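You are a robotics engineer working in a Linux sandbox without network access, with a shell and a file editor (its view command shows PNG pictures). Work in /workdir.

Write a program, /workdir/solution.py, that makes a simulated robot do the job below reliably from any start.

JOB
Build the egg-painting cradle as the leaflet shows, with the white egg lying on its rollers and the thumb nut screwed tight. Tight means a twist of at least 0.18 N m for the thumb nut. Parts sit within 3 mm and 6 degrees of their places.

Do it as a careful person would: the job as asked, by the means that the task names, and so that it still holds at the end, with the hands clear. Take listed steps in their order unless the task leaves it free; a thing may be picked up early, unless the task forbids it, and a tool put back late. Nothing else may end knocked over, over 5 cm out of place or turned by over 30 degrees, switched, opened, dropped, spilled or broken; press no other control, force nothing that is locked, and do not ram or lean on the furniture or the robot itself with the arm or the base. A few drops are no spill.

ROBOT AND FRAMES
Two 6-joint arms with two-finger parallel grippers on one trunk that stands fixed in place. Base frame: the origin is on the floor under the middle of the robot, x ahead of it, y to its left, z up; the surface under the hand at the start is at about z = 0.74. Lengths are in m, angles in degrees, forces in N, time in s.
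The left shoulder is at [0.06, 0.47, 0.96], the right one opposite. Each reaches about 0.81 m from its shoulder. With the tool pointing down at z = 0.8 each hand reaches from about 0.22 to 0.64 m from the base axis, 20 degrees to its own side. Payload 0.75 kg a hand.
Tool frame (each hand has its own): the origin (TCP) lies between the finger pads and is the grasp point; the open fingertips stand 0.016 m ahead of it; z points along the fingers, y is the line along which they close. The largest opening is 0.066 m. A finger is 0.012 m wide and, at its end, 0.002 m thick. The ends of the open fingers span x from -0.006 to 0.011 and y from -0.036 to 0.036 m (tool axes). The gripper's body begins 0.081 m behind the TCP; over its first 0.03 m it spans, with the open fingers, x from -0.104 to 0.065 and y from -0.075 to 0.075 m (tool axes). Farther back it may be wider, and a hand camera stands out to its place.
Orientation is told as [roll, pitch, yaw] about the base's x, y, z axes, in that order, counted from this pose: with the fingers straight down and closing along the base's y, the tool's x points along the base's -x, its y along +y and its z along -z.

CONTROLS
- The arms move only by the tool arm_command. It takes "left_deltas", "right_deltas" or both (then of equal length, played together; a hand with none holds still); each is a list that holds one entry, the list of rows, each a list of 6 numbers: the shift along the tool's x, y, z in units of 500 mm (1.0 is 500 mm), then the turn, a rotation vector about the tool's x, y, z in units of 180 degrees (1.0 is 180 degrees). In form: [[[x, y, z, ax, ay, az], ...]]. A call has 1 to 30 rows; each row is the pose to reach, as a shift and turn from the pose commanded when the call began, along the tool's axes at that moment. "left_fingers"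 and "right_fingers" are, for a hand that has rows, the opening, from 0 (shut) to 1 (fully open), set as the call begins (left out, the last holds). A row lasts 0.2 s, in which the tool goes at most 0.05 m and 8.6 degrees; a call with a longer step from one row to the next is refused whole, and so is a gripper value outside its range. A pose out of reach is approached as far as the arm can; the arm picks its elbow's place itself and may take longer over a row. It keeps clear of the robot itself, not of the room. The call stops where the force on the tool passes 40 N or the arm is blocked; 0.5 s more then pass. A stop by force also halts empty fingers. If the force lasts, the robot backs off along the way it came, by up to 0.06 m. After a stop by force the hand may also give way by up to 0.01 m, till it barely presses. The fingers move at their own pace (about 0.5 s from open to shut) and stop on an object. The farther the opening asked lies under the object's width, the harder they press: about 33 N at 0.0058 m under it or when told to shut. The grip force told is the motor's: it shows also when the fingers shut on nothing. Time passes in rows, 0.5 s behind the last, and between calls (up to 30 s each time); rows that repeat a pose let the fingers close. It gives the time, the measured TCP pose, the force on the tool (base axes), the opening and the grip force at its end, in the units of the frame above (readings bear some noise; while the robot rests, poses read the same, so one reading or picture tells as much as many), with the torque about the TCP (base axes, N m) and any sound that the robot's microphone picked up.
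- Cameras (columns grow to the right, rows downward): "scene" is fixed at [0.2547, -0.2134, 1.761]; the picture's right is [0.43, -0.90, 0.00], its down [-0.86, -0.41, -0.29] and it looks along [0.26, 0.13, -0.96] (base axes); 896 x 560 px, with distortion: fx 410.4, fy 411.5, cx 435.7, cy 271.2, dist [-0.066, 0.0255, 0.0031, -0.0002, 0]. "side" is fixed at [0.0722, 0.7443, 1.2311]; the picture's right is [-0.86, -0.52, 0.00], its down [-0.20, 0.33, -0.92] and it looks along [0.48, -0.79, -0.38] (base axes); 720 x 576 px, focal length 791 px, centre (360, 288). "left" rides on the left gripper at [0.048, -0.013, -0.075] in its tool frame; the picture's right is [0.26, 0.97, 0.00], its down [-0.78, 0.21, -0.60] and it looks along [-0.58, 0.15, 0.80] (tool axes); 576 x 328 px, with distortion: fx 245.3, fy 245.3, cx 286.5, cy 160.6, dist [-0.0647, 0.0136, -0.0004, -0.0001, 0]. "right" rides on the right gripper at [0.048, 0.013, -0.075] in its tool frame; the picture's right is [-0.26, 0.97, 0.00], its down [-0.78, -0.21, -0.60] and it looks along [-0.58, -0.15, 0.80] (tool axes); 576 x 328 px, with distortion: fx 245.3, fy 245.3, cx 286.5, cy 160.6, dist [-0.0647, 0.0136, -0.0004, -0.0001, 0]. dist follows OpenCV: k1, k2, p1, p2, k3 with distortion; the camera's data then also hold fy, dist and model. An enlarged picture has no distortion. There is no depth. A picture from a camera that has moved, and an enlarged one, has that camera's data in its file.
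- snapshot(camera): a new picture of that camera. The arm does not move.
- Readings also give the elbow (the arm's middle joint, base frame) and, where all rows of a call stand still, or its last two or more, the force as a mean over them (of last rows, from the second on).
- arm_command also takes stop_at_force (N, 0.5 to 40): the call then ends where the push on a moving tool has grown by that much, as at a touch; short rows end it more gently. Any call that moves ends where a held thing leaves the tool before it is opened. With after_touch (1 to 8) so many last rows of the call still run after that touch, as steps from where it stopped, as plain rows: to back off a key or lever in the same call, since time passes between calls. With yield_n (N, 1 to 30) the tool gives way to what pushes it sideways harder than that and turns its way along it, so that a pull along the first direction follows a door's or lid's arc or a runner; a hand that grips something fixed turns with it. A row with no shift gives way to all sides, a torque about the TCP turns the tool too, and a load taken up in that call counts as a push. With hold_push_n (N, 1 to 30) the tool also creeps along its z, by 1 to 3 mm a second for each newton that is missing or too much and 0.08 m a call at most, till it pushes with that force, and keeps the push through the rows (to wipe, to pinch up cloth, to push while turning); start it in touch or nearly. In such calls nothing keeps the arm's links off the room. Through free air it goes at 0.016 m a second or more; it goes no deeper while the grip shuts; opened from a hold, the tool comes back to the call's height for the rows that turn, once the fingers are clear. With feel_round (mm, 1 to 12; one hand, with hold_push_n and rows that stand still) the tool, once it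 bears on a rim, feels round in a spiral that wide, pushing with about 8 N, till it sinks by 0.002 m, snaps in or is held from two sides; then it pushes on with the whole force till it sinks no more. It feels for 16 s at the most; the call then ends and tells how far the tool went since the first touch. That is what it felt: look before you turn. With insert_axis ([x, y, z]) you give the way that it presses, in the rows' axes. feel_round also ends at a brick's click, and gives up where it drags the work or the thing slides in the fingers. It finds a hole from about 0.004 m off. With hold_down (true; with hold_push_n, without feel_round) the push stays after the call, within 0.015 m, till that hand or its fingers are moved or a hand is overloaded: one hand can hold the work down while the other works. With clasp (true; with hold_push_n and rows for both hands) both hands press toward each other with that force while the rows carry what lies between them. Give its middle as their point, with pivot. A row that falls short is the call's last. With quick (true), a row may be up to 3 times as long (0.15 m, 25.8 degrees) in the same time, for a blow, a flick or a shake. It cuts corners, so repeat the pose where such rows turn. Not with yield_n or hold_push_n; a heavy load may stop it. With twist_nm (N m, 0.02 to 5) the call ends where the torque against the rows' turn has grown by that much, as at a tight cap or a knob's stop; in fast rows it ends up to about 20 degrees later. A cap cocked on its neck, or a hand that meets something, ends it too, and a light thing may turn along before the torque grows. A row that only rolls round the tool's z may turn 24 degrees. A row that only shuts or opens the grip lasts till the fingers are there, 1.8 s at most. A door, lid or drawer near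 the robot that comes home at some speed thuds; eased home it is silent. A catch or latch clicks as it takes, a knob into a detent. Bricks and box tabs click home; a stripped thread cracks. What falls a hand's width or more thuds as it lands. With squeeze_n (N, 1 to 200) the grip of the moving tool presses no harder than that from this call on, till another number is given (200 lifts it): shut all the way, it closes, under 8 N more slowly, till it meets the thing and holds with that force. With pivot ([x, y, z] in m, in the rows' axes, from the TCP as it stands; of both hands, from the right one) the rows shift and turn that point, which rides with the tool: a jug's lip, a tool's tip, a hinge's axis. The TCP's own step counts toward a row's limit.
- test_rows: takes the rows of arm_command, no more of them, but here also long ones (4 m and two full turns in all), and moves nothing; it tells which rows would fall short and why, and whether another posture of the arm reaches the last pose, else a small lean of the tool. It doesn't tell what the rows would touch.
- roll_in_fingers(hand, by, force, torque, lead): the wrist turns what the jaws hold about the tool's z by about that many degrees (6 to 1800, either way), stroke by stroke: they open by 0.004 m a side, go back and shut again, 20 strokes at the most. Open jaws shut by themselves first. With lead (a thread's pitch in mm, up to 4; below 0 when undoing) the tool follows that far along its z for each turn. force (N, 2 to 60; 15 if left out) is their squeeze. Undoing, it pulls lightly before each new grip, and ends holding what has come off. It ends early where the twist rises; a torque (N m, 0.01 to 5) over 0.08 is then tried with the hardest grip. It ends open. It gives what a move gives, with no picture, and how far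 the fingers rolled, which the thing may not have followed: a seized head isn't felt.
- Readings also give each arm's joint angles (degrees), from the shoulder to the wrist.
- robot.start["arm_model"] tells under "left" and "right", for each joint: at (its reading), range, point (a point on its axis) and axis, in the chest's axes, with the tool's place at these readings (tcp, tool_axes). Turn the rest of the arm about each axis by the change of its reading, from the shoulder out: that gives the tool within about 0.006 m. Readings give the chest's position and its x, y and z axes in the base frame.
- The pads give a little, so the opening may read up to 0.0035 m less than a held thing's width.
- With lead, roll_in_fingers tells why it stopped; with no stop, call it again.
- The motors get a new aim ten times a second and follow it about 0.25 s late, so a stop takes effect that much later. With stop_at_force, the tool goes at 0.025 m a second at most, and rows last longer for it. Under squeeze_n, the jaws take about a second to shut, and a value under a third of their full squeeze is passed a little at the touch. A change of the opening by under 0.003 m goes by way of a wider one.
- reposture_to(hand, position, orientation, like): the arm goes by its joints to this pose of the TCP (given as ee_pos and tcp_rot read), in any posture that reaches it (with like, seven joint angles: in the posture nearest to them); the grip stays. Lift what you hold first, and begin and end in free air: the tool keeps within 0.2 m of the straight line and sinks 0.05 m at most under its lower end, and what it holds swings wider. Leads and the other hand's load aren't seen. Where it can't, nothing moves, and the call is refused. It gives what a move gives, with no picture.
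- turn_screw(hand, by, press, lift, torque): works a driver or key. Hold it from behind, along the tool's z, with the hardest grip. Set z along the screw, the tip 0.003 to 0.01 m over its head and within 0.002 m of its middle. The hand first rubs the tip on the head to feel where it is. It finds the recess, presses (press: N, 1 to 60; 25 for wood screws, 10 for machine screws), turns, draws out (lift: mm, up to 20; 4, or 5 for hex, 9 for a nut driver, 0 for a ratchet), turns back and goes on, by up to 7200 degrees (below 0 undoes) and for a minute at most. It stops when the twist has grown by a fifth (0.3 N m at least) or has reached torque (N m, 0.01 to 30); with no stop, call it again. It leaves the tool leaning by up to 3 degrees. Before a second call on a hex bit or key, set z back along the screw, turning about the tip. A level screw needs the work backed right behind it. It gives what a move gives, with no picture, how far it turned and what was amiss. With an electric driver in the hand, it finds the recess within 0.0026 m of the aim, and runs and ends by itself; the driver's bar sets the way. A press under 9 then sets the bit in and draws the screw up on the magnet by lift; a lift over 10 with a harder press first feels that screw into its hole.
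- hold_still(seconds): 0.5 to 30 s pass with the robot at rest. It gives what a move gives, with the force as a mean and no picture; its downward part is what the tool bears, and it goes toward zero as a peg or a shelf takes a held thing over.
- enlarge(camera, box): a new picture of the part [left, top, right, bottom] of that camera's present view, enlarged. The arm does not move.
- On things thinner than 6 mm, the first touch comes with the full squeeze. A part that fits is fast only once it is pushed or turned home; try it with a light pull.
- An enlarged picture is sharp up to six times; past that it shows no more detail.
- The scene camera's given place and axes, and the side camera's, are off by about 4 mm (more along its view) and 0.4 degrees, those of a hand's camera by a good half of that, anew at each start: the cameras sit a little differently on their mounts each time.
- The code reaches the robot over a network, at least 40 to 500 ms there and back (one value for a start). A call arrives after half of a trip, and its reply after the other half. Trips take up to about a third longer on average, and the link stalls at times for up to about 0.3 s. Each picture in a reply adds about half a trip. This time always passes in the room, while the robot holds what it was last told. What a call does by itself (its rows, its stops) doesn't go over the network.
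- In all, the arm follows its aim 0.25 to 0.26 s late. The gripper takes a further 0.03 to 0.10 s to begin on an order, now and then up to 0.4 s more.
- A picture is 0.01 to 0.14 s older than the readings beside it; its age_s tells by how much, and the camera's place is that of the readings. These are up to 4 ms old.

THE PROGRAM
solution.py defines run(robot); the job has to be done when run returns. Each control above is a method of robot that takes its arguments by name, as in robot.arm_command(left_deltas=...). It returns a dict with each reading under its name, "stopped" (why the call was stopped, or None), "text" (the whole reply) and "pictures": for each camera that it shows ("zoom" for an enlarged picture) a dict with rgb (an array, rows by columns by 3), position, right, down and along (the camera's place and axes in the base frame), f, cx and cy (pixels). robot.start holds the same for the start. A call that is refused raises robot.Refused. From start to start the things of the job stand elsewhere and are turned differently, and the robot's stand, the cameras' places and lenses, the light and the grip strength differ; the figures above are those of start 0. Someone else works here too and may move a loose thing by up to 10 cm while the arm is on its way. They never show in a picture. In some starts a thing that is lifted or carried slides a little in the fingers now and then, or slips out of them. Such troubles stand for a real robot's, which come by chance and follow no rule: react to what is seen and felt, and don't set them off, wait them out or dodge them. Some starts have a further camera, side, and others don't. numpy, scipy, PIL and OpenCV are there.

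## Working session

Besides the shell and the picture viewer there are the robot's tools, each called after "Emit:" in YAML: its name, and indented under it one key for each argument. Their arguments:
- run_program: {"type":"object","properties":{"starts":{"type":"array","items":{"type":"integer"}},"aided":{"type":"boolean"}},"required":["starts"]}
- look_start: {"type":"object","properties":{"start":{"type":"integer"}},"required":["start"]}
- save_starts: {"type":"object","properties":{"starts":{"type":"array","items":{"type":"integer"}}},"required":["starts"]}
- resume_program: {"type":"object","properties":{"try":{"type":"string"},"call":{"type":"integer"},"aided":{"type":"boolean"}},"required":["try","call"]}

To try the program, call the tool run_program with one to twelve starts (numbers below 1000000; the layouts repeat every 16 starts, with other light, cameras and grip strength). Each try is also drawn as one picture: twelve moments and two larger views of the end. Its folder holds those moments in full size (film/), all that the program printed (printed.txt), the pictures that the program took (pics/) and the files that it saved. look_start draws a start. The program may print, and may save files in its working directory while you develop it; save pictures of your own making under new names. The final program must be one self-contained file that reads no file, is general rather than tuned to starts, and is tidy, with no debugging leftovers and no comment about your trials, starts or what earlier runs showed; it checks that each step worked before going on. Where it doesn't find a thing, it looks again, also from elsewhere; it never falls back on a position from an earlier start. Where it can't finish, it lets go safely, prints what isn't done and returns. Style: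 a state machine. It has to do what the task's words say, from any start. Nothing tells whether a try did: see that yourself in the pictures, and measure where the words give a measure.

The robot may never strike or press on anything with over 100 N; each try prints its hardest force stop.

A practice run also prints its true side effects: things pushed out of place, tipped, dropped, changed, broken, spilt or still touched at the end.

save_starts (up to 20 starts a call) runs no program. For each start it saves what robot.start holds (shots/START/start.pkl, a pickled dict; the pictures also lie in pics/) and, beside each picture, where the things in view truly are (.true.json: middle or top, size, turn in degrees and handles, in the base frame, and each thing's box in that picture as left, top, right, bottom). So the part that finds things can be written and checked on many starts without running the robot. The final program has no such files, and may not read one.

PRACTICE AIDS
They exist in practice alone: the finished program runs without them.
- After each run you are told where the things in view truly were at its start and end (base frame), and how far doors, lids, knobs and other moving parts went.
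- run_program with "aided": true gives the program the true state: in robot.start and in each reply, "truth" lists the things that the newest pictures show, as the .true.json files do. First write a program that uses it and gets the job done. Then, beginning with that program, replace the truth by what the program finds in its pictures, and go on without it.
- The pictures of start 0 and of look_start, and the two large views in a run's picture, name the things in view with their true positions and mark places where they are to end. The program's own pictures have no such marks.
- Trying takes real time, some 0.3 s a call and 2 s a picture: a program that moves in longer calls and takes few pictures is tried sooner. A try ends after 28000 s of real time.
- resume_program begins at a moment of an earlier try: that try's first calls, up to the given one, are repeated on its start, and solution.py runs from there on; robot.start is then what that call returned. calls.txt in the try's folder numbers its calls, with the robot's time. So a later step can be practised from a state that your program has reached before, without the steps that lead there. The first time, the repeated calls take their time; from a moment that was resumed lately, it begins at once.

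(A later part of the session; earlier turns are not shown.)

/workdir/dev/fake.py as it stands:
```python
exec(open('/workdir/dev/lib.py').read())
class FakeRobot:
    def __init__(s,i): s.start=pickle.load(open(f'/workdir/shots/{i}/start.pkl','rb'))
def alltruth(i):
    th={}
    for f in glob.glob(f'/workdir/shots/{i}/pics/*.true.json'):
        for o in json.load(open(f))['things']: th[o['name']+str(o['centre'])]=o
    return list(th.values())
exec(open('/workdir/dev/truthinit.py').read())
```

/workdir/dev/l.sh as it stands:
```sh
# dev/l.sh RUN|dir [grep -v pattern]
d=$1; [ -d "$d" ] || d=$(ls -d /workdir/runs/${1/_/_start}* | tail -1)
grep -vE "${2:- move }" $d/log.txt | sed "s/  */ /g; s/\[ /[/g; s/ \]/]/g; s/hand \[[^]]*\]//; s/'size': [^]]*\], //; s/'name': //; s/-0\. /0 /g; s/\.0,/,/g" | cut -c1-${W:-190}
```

```bash
cd /workdir && cat src/80_builder*
```

```text
# ---------------------------------------------------------------- the state machine

PATIENCE = 9
TIGHT, AMPLY_TIGHT = 0.2, 0.35
FULL_RUN = 360 * THREAD / PITCH


class Builder:
    """Each state does one step, checks that it worked, and gives the next state."""

    def __init__(self, robot):
        self.robot, self.parts = robot, kit()
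        self.arms = [Arm(robot, side) for side in ("left", "right")]
        self.bench = Bench(robot, self.arms)
        self.planner = Planner(self.bench)
        self.part, self.arm = self.parts[0], self.arms[0]
        self.plan = self.origin = self.place = self.hold = self.span = None
        self.setbacks = collections.Counter()
        self.calibrated, self.surveys, self.goes, self.turned, self.twist = False, 0, 0, 0, 0.0

    def run(self):
        state = self.survey
        while state:
            try:
                state = state()
            except (Trouble, self.robot.Refused) as trouble:
                print(f"{self.part.name}: {trouble}")
                self.setbacks[self.part] += 1
                excess = self.setbacks[self.part] - PATIENCE
                state = self.recover if excess < 3 else self.let_go if excess < 5 else self.report

    # ---- helpers

    @property
    def other(self):
        return self.arms[1 - self.arms.index(self.arm)]

    @property
    def hopeless(self):
        return self.setbacks[self.part] > PATIENCE

    @property
    def missing(self):
        return [part for part in self.parts if part not in self.bench.known]

    @property
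    def astray(self):
        """Whether the part is missing after a mishap, so that it may have rolled far."""
        return self.setbacks[self.part] > 0 and self.part in self.missing

    def seat(self, part):
        return Place(self.bench.base.T @ part.seat, part.depth, part.sweep)

    def sits(self):
        """Whether the part is well within the tolerance of its seat, the nut anywhere on its thread. If so, it counts as seated."""
        part, seat = self.part, self.seat(self.part).T
        run_down = np.clip((seat - part.T)[2, 3], 0, THREAD * MM if part.sweep else 0)
        if part.is_at(shift(z=-run_down) @ seat, 2.4, 4.8):
            self.bench.seated.append(part)
        return part in self.bench.seated

    def go(self, arm, q):
        if self.bench.watcher is arm:
            self.bench.watcher = None
        if np.abs(q - arm.q).max() > 1:
            arm.follow(self.planner.path(arm, q), 0.8 if arm.held else 1.5)

    def park(self, *arms, inward=0):
        for arm in arms:
            self.go(arm, arm.parked + inward * arm.sign * np.eye(6)[0])

    def watch(self, arm, other_eye):
        """Brings the arm's camera to where it sees the part from another side than the other eye. False if it can't."""
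        q = self.planner.watching_posture(arm, self.part, other_eye[:3, 3])
        if q is not None:
            self.go(arm, q)
            if arm.opening < FULL_OPENING:
                arm.set_fingers(FULL_OPENING)
            self.bench.watcher = arm
        return q is not None

    def see(self, doubt, variants=shift([0])):
        """Looks at the part, and if need be once more, with more doubt."""
        before = self.part.T
        for widening in (1, 2.5):
            fit = self.bench.look(self.arm, self.part, widening * doubt, variants)
            if self.bench.credit(fit, self.part) > SEEN:
                break
            self.part.T = before
        else:
            raise Trouble("it isn't where it was")
        if fit.expected[self.bench.base] > 150 and fit.share(self.bench.base) < 0.25:
            raise Trouble("the base isn't where it was")
        return fit

    def see_loose(self, doubt, variants=shift([0])):
        """Looks at the part where it lies, and makes sure which way round it is."""
        part, views = self.part, self.see(doubt, variants).views
        self.bench.refit(views, [part], [part.T, part.T @ part.double], spread(1, 2))

    def see_held(self, swings=(0,)):
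        """Looks at the part in the fingers, where it may have slid, or swung by about one of these angles.

        The pads keep all but the egg square to themselves.
        """
        part, T = self.part, self.arm.T @ shift(z=8 * MM)
        if self.arm.width < EMPTY:
            raise Trouble("it has slipped out")
        part.T = nudged(part.T, np.r_[0, 0, 0, np.cross((part.T @ self.plan.grip.T)[:3, 1], T[:3, 1])])
        askew = 4 if part.name == "egg" else 0.8
        self.see(spread((3.5, 2, 3.5), (askew, 5, askew), T[:3, :3]), inverse(part.T) @ T @ turn(Y, swings) @ inverse(T) @ part.T)

    def goal(self, height=0.0):
        """Where the part is to be, or that far above. Places are kept in the base's axes, since the base may slide."""
        return shift(z=height) @ self.bench.base.T @ self.place.T

    def tool_for(self, height):
        return self.goal(height) @ inverse(self.part.T) @ self.arm.T

    def way_in(self):
        """The tool's poses along the part's entry, which leans and slides toward the arm's shoulder."""
        (lean, track), depth = self.part.entry if self.place.depth else CROSSWISE, self.place.depth
        foot = pose(self.goal(depth - self.part.half[2])[:3, 3], self.bench.base.T[:3, :3])
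        toward = np.array([-1, -self.arm.sign, 1])
        return foot @ pose(track * toward * MM) @ turn(unit(np.cross(Z, toward)), lean) @ inverse(foot) @ self.tool_for(depth)

    def height(self):
        return (self.part.T - self.goal())[2, 3]

    def wheel(self, axis, hold, start, end, drift=np.zeros(3)):
        """Turns the hand clockwise about the z of a pose, from one angle to another, and shifts it by drift a degree."""
        angles = np.linspace(start, end, 2 + int(abs(end - start) / 4.5))[1:]
        poses = pose(np.outer(angles, drift)) @ axis @ turn(Z, -angles) @ hold
        self.arm.follow(self.arm.model.joints(poses), free=self.arm.opening > 0)

    def stroke(self, steps):
        """Grips the nut, turns it step by step, lets go and turns back. Gives the twists felt if it stood fast, else None.

        A nut that stands fast prises the jaws apart with its corners; turning on would only work them off it.
        """
        arm, nut, bench, span = self.arm, self.part, self.bench, self.span
        if bench.look(arm).share(bench.base, *bench.seated) < 0.25:
            raise Trouble("the cradle isn't where it was")
        arm.settle(nut.T @ self.hold, 4, 1.4)
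        arm.set_fingers(0)
        if not arm.grips(28 * MM):
            raise Trouble("the fingers missed it")
        axis, twists, narrowest = shift(z=(arm.T - nut.T @ self.hold)[2, 3]) @ nut.T, [], arm.width
        homeward = np.clip(0.2 * (bench.board.T @ nut.seat - nut.T)[:3, 3], -1.5 * MM, 1.5 * MM) * [1, 1, 0]
        for angle in np.linspace(0, span, steps + 1)[1:]:
            self.wheel(axis, self.hold, angle - span / steps, angle, homeward / span)
            twists.append(arm.twist())
            narrowest = min(narrowest, arm.width)
            fast = twists[-1] > AMPLY_TIGHT or arm.width > narrowest + 0.55 * MM
            if fast or not arm.grips(28 * MM):
                break
        arm.ease()
        arm.set_fingers(NUT_OPENING)
        self.turned += angle
        nut.T = shift(z=-min(PITCH * MM * angle / 360, nut.T[2, 3] - TABLE - NUT_HOME * MM)) @ nut.T
        self.wheel(shift(z=4 * MM) @ nut.T, self.hold, angle, 0)
        return twists if fast else None

    # ---- finding things

    def survey(self):
        """Finds everything anew from above. The arms wait elsewhere each time, so as to hide something else."""
        bench = self.bench
        self.park(*self.arms, inward=35 * (self.surveys % 2))
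        self.surveys += 1
        bench.known = list(bench.seated)
        views = bench.overview()
        bench.find_board(views)
        bench.recheck(views)
        bench.find_parts(views, self.missing)
        if self.astray:
            bench.find_parts(bench.overview((-0.62, 0.62)), self.missing, FAR_SIDE)
        return self.choose if self.calibrated else self.calibrate

    def calibrate(self):
        """Lets each hand's camera see the board from several sides, to learn where the hand truly is."""
        board = self.bench.board
        for arm in self.arms:
            shares = []
            for q in self.planner.varied_outlooks(arm, apply(board.T, [-0.03, -0.1 * arm.sign, 0]), 6):
                self.go(arm, q)
                shares.append(self.bench.look(arm).share(board))
            self.park(arm)
            if sum(share > 0.6 for share in shares) < 4:
                arm.model = Calibration(*arm.model.nominal)
                raise Trouble(f"the {arm.side} hand's camera doesn't find the board")
        self.calibrated = True
        return self.choose

    def choose(self):
        left = [part for part in self.parts if part not in self.bench.seated]
        self.part = (left + self.parts[-1:])[0]
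        if self.hopeless:
            return self.leave
        if not left:
            return self.inspect if self.twist else self.steady
        return self.locate if self.part in self.bench.known and self.surveys % 4 < 3 else self.look_around

    def look_around(self):
        """Searches the table with the hands' cameras, when the surveys miss the part or keep mistaking it."""
        bench = self.bench
        bench.known = [part for part in bench.known if part is not self.part]
        for arm in self.arms:
            for x, y in [(0.35, 0.4)] + [(0.35, 0.68), (0.6, 0.68)] * self.astray + [(0.6, 0.4), (0.6, 0.1), (0.35, 0.1)]:
                for q in self.planner.varied_outlooks(arm, np.array([x, -y * arm.sign, TABLE]), 1):
                    arm.opening = FULL_OPENING
                    self.go(arm, q)
                    bench.find_parts(bench.look(arm).views, self.missing, FAR_SIDE if self.astray else NEAR_SIDE)
                if self.part in bench.known:
                    return self.locate
            self.park(arm)
        raise Trouble("it isn't to be found")

    def locate(self):
        """Gets the part's pose from above and, with the nearer hand that can, from the side."""
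        for self.arm in sorted(self.arms, key=lambda arm: arm.sign * self.part.position[1]):
            self.park(self.other)
            if self.watch(self.arm, self.bench.scene):
                break
        part = self.part
        self.bench.follow_board()
        if self.setbacks[part]:
            part.variants = np.concatenate([part.variants, inverse(part.T) @ part.leaning(part.T @ part.variants[:2])])
        sight = Rotation.align_vectors([self.bench.scene[:3, 3] - part.position], [Z])[0].as_matrix()
        self.see_loose(spread((3.5, 3.5, 9), (9, 9, 5), sight), part.variants)
        part.variants = shift([0])
        self.surveys = 0
        return self.choose if self.sits() else self.think

    # ---- moving a part

    def think(self):
        part = self.part
        self.planner.make_room(part)
        self.plan = self.planner.transfer(part, part.T, self.seat(part))
        if not self.plan:
            self.setbacks[part] += 1
            self.plan = self.planner.relay(part, self.seat(part))
        if not self.plan:
            raise Trouble("no hand can get at it")
        self.plan = self.plan._replace(place=self.plan.place.moved(inverse(self.bench.base.T)))
        return self.approach

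    def approach(self):
        """Brings the open hand over the part, and makes sure that the part is still there."""
        part, plan, self.arm = self.part, self.plan, self.plan.arm
        planned, self.hold = part.T, inverse(part.T) @ plan.pick
        self.park(self.other)
        self.arm.opening = plan.grip.opening
        self.go(self.arm, self.arm.model.joints(drawn_back(plan.pick, HOVER)))
        self.see(spread(2, 4))
        if part.is_at(planned, 6, 10):
            return self.grip
        self.setbacks[part] += 1
        return self.leave if self.hopeless else self.think

    def grip(self):
        part, arm, grip = self.part, self.arm, self.plan.grip
        T = part.T @ self.hold
        arm.settle(drawn_back(T, 9 * MM), 3, 0.3 * (grip.opening - grip.width) / MM)
        arm.settle(T, 3, 1.0)
        arm.set_fingers(0)
        if not arm.grips(grip.width):
            raise Trouble("the fingers missed it")
        arm.held, part.T, self.goes = part, T @ inverse(grip.T), 0
        self.origin = Place(part.T, part.depth if gap([part], [self.bench.board, self.bench.base]) < -3 * MM else 0.0)
        arm.line(shift(z=HOVER) @ arm.T)
        return self.carry

    def carry(self):
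        """Takes the part over its place, or over another if it has swung so far in the fingers that the hand can't reach that.

        The hand's own camera tells only of a gross swing; the fine measure is taken with the other hand's help.
        """
        part, arm = self.part, self.arm
        self.goes, believed = self.goes + 1, part.T
        self.see_held(range(-75, 76, 25) if self.goes > 1 else [0])
        if part.is_at(believed, 8, 12):
            part.T = believed
        hold = inverse(part.T) @ arm.T
        wanted = [] if self.goes > 2 or self.hopeless else [self.plan.place.moved(self.bench.base.T)]
        for place in itertools.chain(wanted, [self.origin], self.planner.resting_places(part)):
            T = self.planner.placing(arm, part, place, [hold], self.plan.grip.parting)[1]
            if T is not None:
                break
        else:
            return self.let_go
        self.place = place._replace(T=inverse(self.bench.base.T) @ T @ inverse(hold))
        self.park(self.other)
        self.go(arm, arm.model.joints(self.tool_for(place.depth + 22 * MM)))
        self.watch(self.other, arm.T @ arm.model.camera)
        self.see_held()
        arm.line(self.tool_for(place.depth + 12 * MM))
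        return self.enter

    def enter(self):
        """Lines the part up just over its place and rubs it over the rim, lightly at first, till it goes in."""
        arm, depth = self.arm, self.place.depth
        for attempt in range(5):
            arm.line(shift(z=2.5 * MM) @ self.way_in()[0])
            self.see_held()
            arm.settle(self.way_in()[0], 4, 0.8)
            if not depth:
                return self.lower
            arm.follow(arm.model.joints(shift(z=-0.7 * attempt * MM) @ self.way_in()[1:]), 0.03, free=False)
            if 3 * MM < self.height() < depth - 2.8 * MM:
                arm.line(shift(z=1 * MM - self.height()) @ arm.T, 0.1, free=False)
            if self.height() < 0.6 * depth:
                return self.lower
        raise Trouble("it doesn't go in")

    def lower(self):
        """Rights the part and sets it down, and again if it has come to rest askew.

        The egg lies straight only if it and the rollers, which have play lengthwise, are all well centred.
        """
        part, aim = self.part, np.zeros(3)
        for play in np.linspace(0.5, 1.1, 7) if part.axis is X else (1.8, 1.8):
            for height, low_enough in ((1, 0.7), (-2, 1.5), (-3, 0)):
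                self.arm.line(pose(aim) @ self.tool_for(height * MM), 0.15, free=False)
                if self.height() < low_enough * MM:
                    break
            self.see_held()
            length = self.goal()[:3, 0]
            miss = length @ (part.T - self.goal())[:3, 3]
            if part.is_at(self.goal(min(self.height(), 2 * MM)), 1.8, 5) and abs(miss) < play * MM:
                break
            aim -= 0.4 * np.clip(miss, -1.5 * MM, 1.5 * MM) * length
        if not part.is_at(self.goal(), 3.5, 6):
            raise Trouble("it isn't down in its place")
        if self.place.sweep:
            self.wheel(self.goal(-2 * MM), inverse(self.goal()) @ self.arm.T, 0, self.place.sweep)
        return self.release

    def release(self):
        part, arm = self.part, self.arm
        arm.ease()
        arm.held = None
        arm.set_fingers(max(self.plan.grip.parting, arm.width + 5 * MM))
        arm.line(drawn_back(arm.T, HOVER))
        self.see_loose(spread(2, 4))
        if not self.sits():
            if part.at(self.goal()).is_at(self.seat(part).T, 1, 1):
                raise Trouble("it doesn't sit right")
            self.setbacks[part] += not part.is_at(self.bench.base.T @ self.plan.place.T, 20, 30)
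        return self.choose

    # ---- screwing the nut down

    def steady(self):
        """One hand holds the loose base down; the other comes over the nut."""
        nut, bench = self.part, self.bench
        nut.T = shift(z=(nut.T - self.seat(nut).T)[2, 3]) @ self.seat(nut).T
        self.origin = Place(nut.T)
        self.park(*self.arms)
        self.arm, self.hold, self.span = self.planner.screwing(nut)
        swept = [body for T in nut.T @ turn(Z, np.linspace(-self.span, 0, 5)) @ self.hold for body in self.arm.bodies(T, NUT_OPENING)]
        T, helper = self.planner.pressing(self.other, swept), self.other
        if T is not None:
            helper.opening = 4 * MM
            self.go(helper, helper.model.joints(drawn_back(T, HOVER + 8 * MM)))
            helper.line(shift(z=6 * MM) @ T)
            helper.press(T, 22)
        self.arm.opening = NUT_OPENING
        self.go(self.arm, self.arm.model.joints(drawn_back(nut.T @ self.hold, HOVER)))
        bench.look(self.arm)
        self.arm.line(shift(z=4 * MM) @ nut.T @ self.hold)
        return self.screw

    def screw(self):
        """Runs the nut down, a stroke at a time."""
        if self.turned > 2 * FULL_RUN:
            self.turned = FULL_RUN
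            return self.inspect
        if np.linalg.norm((self.part.T - self.origin.T)[:2, 3]) > 10 * MM:
            raise Trouble("the cradle has slid")
        return self.tighten if self.stroke(1 + self.span // 19) else self.screw

    def tighten(self):
        """Slow strokes, till the nut has stood fast twice, and once with twist enough."""
        twists = []
        for count in range(6):
            felt = self.stroke(self.span // 5)
            if not felt:
                return self.screw
            twists += felt[-2:]
            if count and max(twists) > TIGHT:
                self.twist = max(twists)
                return self.inspect
        raise Trouble("the fingers slip before it is tight")

    # ---- ending, and going wrong

    def clear(self):
        """Takes the empty hands off whatever they touch."""
        for arm in (self.arm, self.other):
            if not arm.held and gap(arm.bodies(arm.T, arm.width), self.bench.obstacles(), 15 * MM) < 15 * MM:
                if not arm.opening:
                    arm.ease()
                    arm.set_fingers(arm.width + 10 * MM)
                arm.line(drawn_back(arm.T, HOVER + 10 * MM))

    def inspect(self):
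        """Looks the finished cradle over from above and from both sides."""
        bench, nut = self.bench, self.part
        self.clear()
        self.park(*self.arms)
        bench.find_board(bench.overview())
        self.watch(self.arm, bench.scene)
        self.watch(self.other, self.arm.T @ self.arm.model.camera)
        bench.seated.remove(nut)
        self.twist, twist = 0.0, self.twist
        views = self.see(spread((1, 1, 2), 1.5)).views
        if np.linalg.norm((nut.T - self.seat(nut).T)[:2, 3]) > 3 * MM:
            raise Trouble("it isn't on the stud")
        bench.seated.append(nut)
        if not twist or nut.position[2] > TABLE + (NUT_HOME + 1.4) * MM:
            raise Trouble("it isn't screwed down yet")
        self.twist = twist
        for part in self.parts[:-1]:
            as_put, best = (bench.refit(views, [part], [part.T], doubt)[0][0] for doubt in (spread(0.4, 1), spread(1.5, 3)))
            if best < 0.25 or best > as_put + 0.1 and not part.is_at(self.seat(part).T, 3, 6):
                bench.seated.remove(part)
        return self.leave

    def recover(self):
        """Lifts a part that is still in the fingers for another go; else clears the hands and starts from a new survey."""
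        arm = self.arm
        if arm.held and arm.width > EMPTY:
            if gap([arm.held], self.bench.obstacles(arm.held), 15 * MM) < 15 * MM:
                arm.line(shift(z=HOVER) @ arm.T)
            return self.carry if self.goes < 3 else self.let_go
        arm.held = None
        self.clear()
        return self.leave if self.hopeless else self.survey

    def let_go(self):
        """Without relying on sight, takes a held part back to where the fingers shut on it, and opens them there."""
        arm = self.arm
        if arm.held:
            self.park(self.other)
            self.go(arm, arm.model.joints(shift(z=HOVER) @ self.origin.T @ self.hold))
            arm.line(self.origin.T @ self.hold, free=False)
            arm.held = None
        return self.recover

    def leave(self):
        self.park(*self.arms)
        return self.report

    def report(self):
        undone = [f"the {part.name} isn't in its place" for part in self.parts if part not in self.bench.seated]
        undone += ["the thumb nut isn't tight"] * (not self.twist)
        print("Not done: " + "; ".join(undone) if undone else f"Done: the cradle is built and its nut took {self.twist:.2f} N m.")


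def run(robot):
    Builder(robot).run()
```

```bash
cd /workdir && cat src/20_shapes* src/58_search* src/60_bench*
```

```text
# ---------------------------------------------------------------- the kit's shapes (mm)
# Board and base: origin on the table, x from the slots toward the post, z up.
# Loose parts: origin in their middle, x along their length.

BOARD_TOP, BASE_TOP, POST_TOP, STUD_TOP = 6, 26, 126, 144
SLOT_X, SLOT_Y, POST_X, NOTCH_X = -15, 50, 32, 17
PLATE_SHOULDER, PLATE_TOP, NOTCH_FLOOR = -17, 29, 17
GUIDE_HOLE_X, FINGERTIP, FENCE = 10, 17, 600
NUT_HOME, THREAD, PITCH = POST_TOP + 17, 5.9, 1.0


def rod(radius, start, end, material):
    return Solid(prism(circle(radius), start, end, axis=0), material)


def board_shape():
    rails = [Solid(box((15, 103), (y - 4, y + 4), (BOARD_TOP, 28)), "wood",
                   [Solid(prism([(x - 3, 20), (x + 3, 20), (x + 6, 28), (x - 6, 28)], y - 4, y + 4, axis=1), "wood")
                    for x in (33, 85)]) for y in (-140, -240)]
    return [Solid(box((-120, 120), (-280, 280), (0, BOARD_TOP - 0.005)), "wood"),
            Solid(box((-120, 120), (-280, 280), (BOARD_TOP - 0.005, BOARD_TOP)), "teal"),
            Solid(box((22, 78), (141, 229), (BOARD_TOP, 19.5)), "wood"),
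            Solid(box((-82, -38), (157, 213), (BOARD_TOP, 15.5)), "wood",
                  [Solid(box((-74, -46), (165, 205), (7, 15.5)), "wood")])] + rails


def leaflet_shape():
    """Its origin is the middle of its foot."""
    return [Solid(prism([(0, 0), (135, 265), (137, 264), (2, 0)], -210, 210, axis=1), "paper")]


def base_shape():
    slots = [Solid(box((SLOT_X - 20.35, SLOT_X + 20.35), (y - 4.33, y + 4.33), (12, BASE_TOP)), "slot")
             for y in (-SLOT_Y, SLOT_Y)]
    tenon = np.vstack([box((-6, 6), (-6, 6), (POST_TOP, 134.5)), box((-5, 5), (-5, 5), (135.5,))]) + POST_X * X
    stud = np.vstack([prism(circle(3, sides=16), 135.5, 143), prism(circle(2, sides=16), 143, STUD_TOP)]) + POST_X * X
    return [Solid(box((-70, 55), (-90, 90), (BOARD_TOP, BASE_TOP)), "wood", slots),
            Solid(box((POST_X - 15, POST_X + 15), (-11, 11), (BASE_TOP, POST_TOP)), "wood"),
            Solid(tenon, "wood"), Solid(stud, "steel")]


def plate_shape():
    outlines = [[(-32, PLATE_SHOULDER), (32, PLATE_SHOULDER), (32, NOTCH_FLOOR), (-32, NOTCH_FLOOR)],
                [(s * x, z) for s in (-1, 1) for x, z in ((13.7, NOTCH_FLOOR), (13.7, 26.6), (11.3, PLATE_TOP))]]
    outlines += [[(s * x, z) for x, z in ((20.3, NOTCH_FLOOR), (32, NOTCH_FLOOR), (32, PLATE_TOP),
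                                          (22.7, PLATE_TOP), (20.3, 26.6))] for s in (-1, 1)]
    return ([Solid(prism(outline, -4, 4, axis=1), "blue") for outline in outlines]
            + [Solid(box((-20, 20), (-4, 4), (-29, PLATE_SHOULDER)), "wood")])


def roller_shape(knob):
    solids = [rod(3, -57, 57, "steel")]
    for s in (-1, 1):
        solids += [rod(11, 11 * s, 17 * s, "black"), rod(6, 57 * s, 61 * s, "steel")]
    if knob:
        solids.append(Solid(np.vstack([prism(circle(11), 63, 74, axis=0), prism(circle(9), 61, 76, axis=0)]), "red"))
    return solids


def egg_shape():
    angles = np.linspace(0.08, np.pi - 0.08, 18)
    return [Solid(np.vstack([np.insert(circle(np.sin(a) * (22 - 1.7 * np.cos(a))), 0, 29 * np.cos(a), axis=1)
                             for a in angles]), "white")]


def guide_shape():
    outline = np.vstack([circle(r, x, s * (12 - r)) for r, x in ((11, -39), (5, 45)) for s in (-1, 1)])
    square = box((-6.3, 6.3), (-6.3, 6.3), (-5, 5)) + GUIDE_HOLE_X * X
    return [Solid(prism(outline, -5, 5), "orange", [Solid(square, "slot"), Solid(prism(circle(5, -37), -5, 5), "slot")])]


def nut_shape():
    return [Solid(prism(circle(radius), *ends), "brass", [Solid(prism(circle(3.3, sides=16), *ends), "bore")])
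            for radius, ends in ((14, (-3, 7)), (8, (-7, -3)))]


def deck_shape():
    """The plate on which the arms stand, in the robot's axes."""
    return [Solid(box((-200, 195), (-600, 600), (700, 830)), "unsure")]


def fence_shape():
    """The room on either side of the deck, which the cameras hardly see and where there may be walls."""
    return [Solid(box((-200, 1200), (FENCE * s, 900 * s), (700, 1700)), "unsure") for s in (-1, 1)]


def finger_shape():
    """In the tool's axes, with y counted outward from the pad."""
    sections = (((-3, 8), 3, FINGERTIP), ((-8, 12), 7, 0), ((-22, 23), 24, -38), ((-27, 29), 27, -50), ((-22, 22), 27, -80))
    return [Solid(np.vstack([box(x, (0, y), (z,)) for x, y, z in sections]), "unsure")]


def palm_shape(camera):
    boxes = (((-33, 30), (-76, 76), (-103, -78)), ((-113, -65), (-22, 22), (-138, -96)),
             ((-70, 0), (-22, 22), (-140, -108)), ((-26, 26), (-30, 30), (-225, -103)))
    lens = apply(camera, box((-10, 10), (-10, 10), (-19, -1)) * MM) / MM
    return [Solid(box(*b), "unsure") for b in boxes] + [Solid(lens, "unsure")]
# ---------------------------------------------------------------- searching pictures by colour

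NEAR_SIDE, FAR_SIDE = 0.65, 0.95


class Glance:
    """Every other pixel of a view, beside what the known bodies would show there. The table counts so far to each side."""

    SCATTER = np.array([1.1, 0.7, 0.7])

    def __init__(self, view, bodies, side=NEAR_SIDE):
        self.view, self.bodies = view, list(bodies)
        tones = view.tones[::2, ::2]
        self.shape, tones = tones.shape[:2], tones.reshape(-1, 3)
        self.rays = view.rays(2.0 * np.indices(self.shape)[::-1].reshape(2, -1).T)
        self.depth, self.material = cast(bodies, view.eye, self.rays)[:2]
        x, y, _ = (view.eye + self.rays * np.minimum(self.depth, 9)[:, None]).T
        self.on_table = (0.18 < x) & (x < 0.82) & (np.abs(y) < side)
        ground = self.on_table & (self.material <= MATERIALS.index("teal"))
        light = np.median((tones - TONES[self.material])[ground], axis=0) if ground.any() else 0
        self.misfit = np.minimum((((tones - light)[:, None] - TONES) ** 2) @ self.SCATTER ** -2, 10)

    def add(self, body):
        depth, material = cast([body], self.view.eye, self.rays)[:2]
        self.material, self.depth = np.where(depth < self.depth, material, self.material), np.minimum(depth, self.depth)
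        self.bodies.append(body)

    def gain(self, material, pixels=slice(None)):
        """How much better than the known bodies this material accounts for the pixels."""
        i = np.arange(len(self.rays))[pixels]
        counts = self.on_table[i] & (self.material[i] < MATERIALS.index("paper"))
        return (self.misfit[i, self.material[i]] - self.misfit[i, material]) * counts

    def spots(self, material, least, most):
        """The pixels of each patch of this colour that nothing known accounts for, and whose area is within bounds."""
        mask = (self.gain(material) > 3).reshape(self.shape).astype(np.uint8)
        count, labels = cv2.connectedComponents(cv2.morphologyEx(mask, cv2.MORPH_OPEN, np.ones((2, 2))))
        areas = np.bincount(labels.ravel(), (2 * np.minimum(self.depth, 9) / self.view.f) ** 2)
        return [np.flatnonzero(labels == k) for k in np.argsort(-areas) if k and least < areas[k] < most]

    def ground(self, points):
        """The usual height of what is known to lie under the points."""
        eye = points.mean(0) + 0.12 * Z
        rays = unit(points - eye)
        return np.median(eye[2] + rays[:, 2] * cast(self.bodies, eye, rays)[0])

    def perches(self, part, poses):
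        """The poses drawn toward the eye as far as the part would still lie on something, where there is such a thing."""
        for T in poses:
            raised = pose(np.outer(np.arange(0.14, 0.015, -0.01), unit(self.view.eye - T[:3, 3]))) @ T
            yield from itertools.islice((R for R in raised if gap([part.at(R)], self.bodies, MM) < MM), 1)

    def guesses(self, part):
        """For each spot of the part's colour and size, its score and the poses that would account for it best."""
        eye, mark, found = self.view.eye, part.mark, []
        turns = turn(Z, np.arange(0, 360, min(np.degrees(6 * MM / np.linalg.norm(part.cloud - mark.centre, axis=1).max()), 15)))
        for spot in self.spots(mark.material, 0.25 * mark.radius ** 2, 9 * mark.radius ** 2)[:5]:
            ray, scored = unit(self.rays[spot].mean(0)), []
            size = part.radius / self.depth[spot].mean()
            if cv2.minEnclosingCircle(self.view.project(eye + self.rays[spot]).astype(np.float32))[1] > 1.2 * size * self.view.f:
                continue
            near = np.flatnonzero(self.rays @ ray > np.cos(2.2 * size))
            for rest in part.rests:
                corners, level = apply(rest, mark.corners - mark.centre), TABLE + 20 * MM
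                for _ in range(3):
                    centre = eye + ray * (level - corners[:, 2].min() - eye[2]) / ray[2]
                    level = self.ground(centre + corners * [0.7, 0.7, 1])
                for T in pose(centre) @ turns @ rest @ pose(-mark.centre):
                    depth, material = cast([part.at(T)], eye, self.rays[near])[:2]
                    seen = depth < self.depth[near] + 5 * MM
                    scored.append((self.gain(material[seen], near[seen]) @ (2 * depth[seen] / self.view.f) ** 2, T))
            scored.sort(key=lambda guess: -guess[0])
            poses = []
            for score, T in scored:
                resting_alike = [other for other in poses if np.allclose(other[2, :3], T[2, :3])]
                if score > 0.8 * scored[0][0] > 0 and not any(part.at(T).is_at(other, 20, 50) for other in resting_alike):
                    poses.append(T)
            found += [(scored[0][0], [*poses[:5], *self.perches(part, poses[:5])])] * bool(poses)
        return found
# ---------------------------------------------------------------- what is where

TABLE = 0.74
SEEN = 0.36


class Bench:
    """The things on the table, and the looks that keep their places up to date."""

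    def __init__(self, robot, arms):
        self.robot, self.arms = robot, arms
        self.scene = camera_pose(robot.start["pictures"]["scene"])
        self.table = Body("table", [Solid(box((0, 1200), (-1000, 1000), (-300, 0)), "wood")], shift(z=TABLE))
        self.board, self.base = Body("board", board_shape()), Body("base", base_shape())
        self.leaflet, self.deck = Body("leaflet", leaflet_shape()), Body("deck", deck_shape())
        self.known, self.seated, self.watcher = [], [], None

    def obstacles(self, *but):
        return [b for b in (self.table, self.deck, self.board, self.base, self.leaflet, *self.known) if b not in but]

    def hands(self, *but):
        return [body for arm in self.arms if arm not in but for body in arm.bodies(arm.T, arm.width) + [arm.forearm_at(arm.q)]]

    def surroundings(self, *bodies):
        return self.obstacles(self.table, *bodies) + self.hands()

    def exposure(self, part, eye, *but):
        """How much of the part is hidden from the eye neither by things nor by hands, these arms' aside."""
        sights = apply(part.T, part.cloud[::3]) - eye
        return np.mean(cast(self.obstacles(part) + self.hands(*but), eye, unit(sights))[0] > np.linalg.norm(sights, axis=1))

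    def credit(self, fit, *bodies):
        """The share of their edges that a fit has found, less the share of the first body that would lie inside other things."""
        buried = False
        for other in self.obstacles(*bodies):
            points = apply(inverse(other.T) @ bodies[0].T, bodies[0].cloud[::3])
            for solid in other.solids:
                buried |= np.max([solid.distance(points)] + [-hole.distance(points) for hole in solid.holes], axis=0) < -5 * MM
        return fit.share(*bodies) * (1 - buried.mean())

    def views(self, camera, T, point=None, radius=0.0, widest=1.0):
        """A list of one new view, of a ball about the point or of all that the camera sees.

        It is empty if the ball is out of sight, or fills more than the given share of the picture anyway.
        """
        lens = self.robot.start["pictures"][camera]
        size = np.array(lens["rgb"].shape[1::-1])
        low, high = 0 * size, size
        if point is not None:
            p = apply(inverse(T), point)
            slope, half = p[:2] / max(p[2], 1e-3), max(lens["f"] * radius / max(p[2], 1e-3), size[1] / 12)
            uv = lens["f"] * slope * (1 + lens.get("dist", [0])[0] * min(slope @ slope, 1.5)) + [lens["cx"], lens["cy"]]
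            if (uv < 0).any() or (uv > size).any() or 2 * half > widest * size[1]:
                return []
            low = np.clip(uv - half, 0, size - 2 * half)
            high = low + 2 * half
        return [View(self.robot.enlarge(camera=camera, box=[int(v) for v in (*low, *high)])["pictures"]["zoom"], T)]

    def overview(self, middles=(-0.33, 0, 0.3)):
        return [view for y in middles for view in self.views("scene", self.scene, (0.5, y, TABLE), 0.32)]

    def refit(self, views, bodies, poses, doubt):
        """Fits the first body, with the rest riding on it, from each pose. Gives (credit, pose), best first, and keeps the best.

        Of poses that look alike, one in which the body rests on something is better than one in which it floats.
        """
        results, holder = [], Unknown(bodies[0].T, doubt, bodies)
        for T in poses:
            holder.put(T)
            for _ in range(2):
                unknown = Unknown(bodies[0].T, bodies[0].telling(doubt), bodies)
                fit = Fit(views, [unknown], bodies, self.surroundings(*bodies))
                if np.abs(unknown.x).max() < 1:
                    break
            holder.T = unknown.T
            results.append((self.credit(fit, *bodies), unknown.T))
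        results.sort(key=lambda result: 40 * max(gap([bodies[0].at(result[1])], self.obstacles(*bodies), 4 * MM), 0) - result[0])
        holder.put(results[0][1])
        return results

    def find_board(self, views):
        """Finds the board, the base on it and the leaflet behind it, and by them the scene camera's own pose."""
        glances = [Glance(view, [self.table]) for view in views]
        spots = [g.view.eye + g.rays[i] * g.depth[i, None] for g in glances for i in g.spots(MATERIALS.index("teal"), 0.002, 1)]
        if not spots:
            raise Trouble("the board isn't to be seen")
        (x, y), (length, width), angle = cv2.minAreaRect(np.vstack(spots)[:, :2].astype(np.float32))
        outline = shift(x, y, TABLE) @ turn(Z, (angle + 90 * (length > width) + 90) % 180 - 90)
        if not self.seated:
            self.base.T = outline
        cradle = [self.base] + self.seated
        self.refit(views, [self.board], [outline], sliding(6, 1))
        if self.refit(views, cradle, [self.base.T], sliding(8, 4))[0][0] < 0.5:
            x, y, yaw = np.mgrid[-0.09:0.1:0.03, -0.09:0.1:0.03, -16:17:16].reshape(3, -1)
            self.refit(views, cradle, self.base.T @ shift(x, y) @ turn(Z, yaw), sliding(10, 6))
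        camera = Unknown(self.scene, spread(5, 0.5), views)
        fit = Fit(views, [camera, Unknown(self.base.T, sliding(2, 1), cradle)], [self.board] + cradle,
                  self.surroundings(self.board, *cradle))
        if min(fit.share(self.board), fit.share(self.base)) < 0.5:
            raise Trouble("the board and the base aren't clearly seen")
        self.scene = camera.T
        self.refit(views, [self.leaflet], self.board.T @ shift(0.165, [-0.1, 0, 0.1]), sliding(28, 4))

    def follow_board(self):
        """The board is loose too, and takes the cradle along when it slides."""
        self.refit(self.overview(), [self.board, self.base] + self.seated, [self.board.T], sliding(2, 0.5))

    def recheck(self, views):
        """Forgets the parts last seated if they have since been knocked off."""
        while self.seated:
            fit = Fit(views, [Unknown(self.seated[-1].T, spread(0.3, 0.3), self.seated[-1:])], self.seated[-1:],
                      self.surroundings(self.seated[-1]))
            if fit.share() > 0.2 or fit.expected[self.seated[-1]] < 30:
                return
            self.known.remove(self.seated.pop())

    def recognise(self, views, part, guesses):
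        """Fits the part from each set of poses. It becomes known if the best fit is good, and shows all of it."""
        best = [(0.45, None)]
        for poses in guesses:
            results = self.refit(views, [part], poses, spread(3, 6))
            if results[0][0] > best[0][0] and any(view.shows(view.project(apply(part.T, part.cloud))).all() for view in views):
                best = results
            if best[0][0] > 0.7:
                break
        if best[0][1] is not None:
            part.T = best[0][1]
            part.variants = inverse(part.T) @ [T for credit, T in best[:5] if credit > 0.6 * best[0][0]]
            self.known.append(part)
        return part in self.known

    def find_parts(self, views, parts, side=NEAR_SIDE):
        """Searches the views for these parts, the last first, since the drive roller would pass for a plain one."""
        glances = [Glance(view, self.obstacles() + self.hands(), side) for view in views]
        plates = [part for part in parts if part.name.endswith("plate")]
        for part in [part for part in parts[::-1] if part not in plates] + plates:
            if part.name == "plain roller" and not any(other.name == "drive roller" for other in self.known):
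                continue
            guesses = sorted((guess for g in glances for guess in g.guesses(part)), key=lambda guess: -guess[0])[:5]
            if (self.recognise(views, part, [poses for _, poses in guesses])
                    or self.recognise(views, part, [part.leaning(poses[:2]) for _, poses in guesses[:3]])):
                for glance in glances:
                    glance.add(part)
        plates = [plate for plate in plates if plate in self.known]
        for plate, found in zip(plates, sorted(map(copy.copy, plates), key=lambda plate: plate.position[1])):
            plate.T, plate.variants = found.T, found.variants

    def look(self, arm, part=None, doubt=None, variants=None):
        """Fits the hand, the base and perhaps a part to new pictures from all the cameras that see them."""
        readings, sights = self.robot.hold_still(seconds=0.5), {}
        for each in self.arms:
            each.read(readings)
        for looker in [arm] + [self.watcher] * (self.watcher not in (None, arm)):
            camera = looker.T @ looker.model.camera
            views = self.views(looker.side, camera)
            if part:
                views += self.views(looker.side, camera, part.position, min(part.radius + 22 * MM, 58 * MM), 0.72)
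            sights[looker] = views, Unknown(camera, 1.3 * looker.model.doubt(looker.q), views + [looker.held] * bool(looker.held))
        exposed = part and self.exposure(part, self.scene[:3, 3]) > 0.15
        above = self.views("scene", self.scene, part.position, 90 * MM) if exposed else []
        views = [view for views, _ in sights.values() for view in views] + above
        at_hand = np.linalg.norm((arm.T - self.base.T)[:2, 3]) < 0.12
        base = Unknown(self.base.T, sliding(1.5, 1) if at_hand else sliding(0.2, 0.15),
                       [self.base] + [p for p in self.seated if p is not part])
        fixed = [self.board, *base.riders]
        unknowns = [hand for _, hand in sights.values()] + [base, Unknown(self.scene, spread(0.1, 0.005), above)]
        fit = Fit(views, unknowns, fixed, self.surroundings(*fixed))
        if part:
            self.refit(views, [part], part.T @ variants, doubt)
            unknowns.append(Unknown(part.T, part.telling(doubt), [part]))
            fit = Fit(views, unknowns, fixed + [part], self.surroundings(part, *fixed), search=False)
        if fit.share() > SEEN:
            for looker, (_, hand) in sights.items():
                looker.model.learn(looker.q, hand.T, fit.uncertainty(hand))
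        return fit
```

```bash
cd /workdir && for s in 132 135 137 143 147 150; do echo "== $s"; cat runs/032_start$s/printed.txt | uniq -c | head -30; done; cat dev/drops.py; cat dev/exp_drop.py; cat dev/s.sh dev/b.sh
```

```text
== 132
      1 right plate: DROP
      2 right plate: the board and the base aren't clearly seen
      1 right plate: it isn't where it was
      4 right plate: the board and the base aren't clearly seen
      1 left plate: DROP
      1 plain roller: DROP
      1 drive roller: DROP
      2 egg: DROP
      2 pen guide: DROP
      1 Not done: the pen guide isn't in its place; the thumb nut isn't in its place; the thumb nut isn't tight
== 135
      1 right plate: DROP
      1 left plate: DROP
      1 plain roller: DROP
      1 drive roller: DROP
      1 egg: DROP
      1 pen guide: DROP
      5 pen guide: no hand can get at it
      1 Not done: the pen guide isn't in its place; the thumb nut isn't in its place; the thumb nut isn't tight
== 137
      1 right plate: DROP
      1 left plate: DROP
      1 plain roller: DROP
      1 drive roller: DROP
     10 egg: it isn't to be found
      1 Not done: the egg isn't in its place; the pen guide isn't in its place; the thumb nut isn't in its place; the thumb nut isn't tight
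== 143
      1 right plate: DROP
      1 left plate: DROP
      1 plain roller: DROP
      1 drive roller: DROP
      2 egg: DROP
      1 pen guide: DROP
      5 pen guide: no hand can get at it
      1 Not done: the pen guide isn't in its place; the thumb nut isn't in its place; the thumb nut isn't tight
== 147
      1 left plate: DROP
      1 plain roller: DROP
      1 drive roller: DROP
      1 egg: DROP
      2 pen guide: DROP
      5 pen guide: no hand can get at it
      1 Not done: the pen guide isn't in its place; the thumb nut isn't in its place; the thumb nut isn't tight
== 150
      1 right plate: DROP
      1 left plate: DROP
      1 plain roller: DROP
      1 drive roller: DROP
      1 egg: DROP
      1 egg: it doesn't sit right
      1 egg: DROP
      1 pen guide: DROP
      5 pen guide: no hand can get at it
      1 Not done: the pen guide isn't in its place; the thumb nut isn't in its place; the thumb nut isn't tight
"""python3 dev/drops.py PART N SEED : planner on random dropped poses"""
exec(open('/workdir/dev/fake.py').read())
import time
np.set_printoptions(precision=0,suppress=True)
K,N=int(sys.argv[1]),int(sys.argv[2]); rng=np.random.default_rng(int(sys.argv[3])); ok=0; T0=time.time(); worst=0
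for n in range(N):
    L=int(rng.integers(16)); r=FakeRobot(L); arms=[Arm(r,s) for s in('left','right')]; b=Bench(r,arms); parts=kit(); th=alltruth(L)
    if glob.glob(f'/workdir/runs/018_start{L+16}'): th=pickle.load(open(f'/workdir/runs/018_start{L+16}/start.pkl','rb'))['truth']
    truthinit(b,parts,th); b.leaflet.T=shift(.01)@b.leaflet.T; P=Planner(b)
    for p in parts[:K]: p.T=b.base.T@p.seat; b.seated.append(p)
    p=parts[K]; k=rng.choice(len(p.rests),p={5:[.03,.6,.05,.27,.05],4:[.25,.25,.1,.4],3:[.6,.1,.3],1:[1]}[len(p.rests)]); rest=p.rests[k]
    while True:
        x,y,yaw=rng.uniform(-.22,.15),rng.uniform(-.35,.35),rng.uniform(0,360)
        h=.026 if -.06<x<.01 and abs(y)<.08 else .006 if abs(x)<.125 and abs(y)<.285 else 0
        p.T=b.board.T@shift(x,y,h-apply(rest,p.cloud)[:,2].min())@turn(Z,yaw)@rest
        if gap([p],b.obstacles(p))>-.0005: break
    seat=Place(b.base.T@p.seat,p.depth,p.sweep); chain_=[]
    for _ in range(4):
        t=time.time(); plan=P.transfer(p,p.T,seat)
        if plan: ok+=1; chain_.append('S%.1f'%plan.cost); break
        plan=P.relay(p,seat) or hasattr(P,'dragging') and P.dragging(p,seat); worst=max(worst,time.time()-t)
        if not plan: break
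        chain_.append('w%.0f/%.1f'%(plan.grip.width*1e3,plan.cost)); p.T=plan.place.T
    if not chain_ or chain_[-1][0]!='S' or len(chain_)>2: print('L',L,'rest',k,np.array([x,y])*1e3,round(yaw),*chain_,flush=True)
print(p.name,ok,'of',N,'%.0f s, worst %.0f'%(time.time()-T0,worst))
def tweak(B):
    rng=np.random.default_rng(int(time.time())); go=B.go
    left={p:DROPS.get(p.name.split()[-1],0) for p in B.parts}
    def drop_go(arm,q):
        if arm.held and left[arm.held]>rng.random():
            held=arm.held; left[held]-=1; f=min(rng.uniform(0.05,1.15),1); B.setbacks[held]=0
            path=np.array([arm.q]+list(B.planner.path(arm,q))); u=f*(len(path)-1); k=min(int(u),len(path)-2)
            arm.follow(list(path[1:k+1])+[path[k]+(u-k)*(path[k+1]-path[k])],0.8)
            arm.set_fingers(min(arm.width+8*MM,FULL_OPENING)); LOG('DROPPED',held.name,round(f,2),held.position*1e3)
            for dt in (0.5,1,3):
                B.robot.hold_still(seconds=dt); B.robot.snapshot(camera='scene'); o=truth_of('wooden egg' if held.name=='egg' else held.name.replace('right','bearing').replace('left','bearing'),held.position)
                LOG('DROPPED at',o and (o['centre'],o['yaw']))
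            arm.line(shift(z=0.05)@arm.T); arm.set_fingers(0)
            raise Trouble('DROP')
        go(arm,q)
    B.go=drop_go
    choose=B.choose
    def ch():
        nxt=choose()
        return B.leave if B.part.name==STOP or len(B.bench.seated)==7 else nxt
    B.choose=ch
# dev/s.sh RUN FROM TO [drop pattern]
W=250 bash /workdir/dev/l.sh $1 "${4:- move | look | STATE (choose|grip|carry|approach|think)}" | awk -v a=$2 -v b=$3 '$1>=a && $1<=b {$2=""; print}' | sed 's/board //; s/cpu.*wall/w/; s/vs truth/vs/; s/dq \[[^]]*\] //; s/  */ /g; s/\([0-9]\.[0-9]\)[0-9]\+\( \|\]\)/\1\2/g' | cut -c1-${W:-150}
# sh dev/b.sh [RUNDIR STATE CALL]  (extra experiment code: EXP=file)
cd /workdir; echo > /tmp/resume.py; [ -n "$1" ] && echo "RESUME = ('$1', '$2', $3)" > /tmp/resume.py
python3 dev/build.py dev/hooks.py dev/truthinit.py /tmp/resume.py $EXP
```

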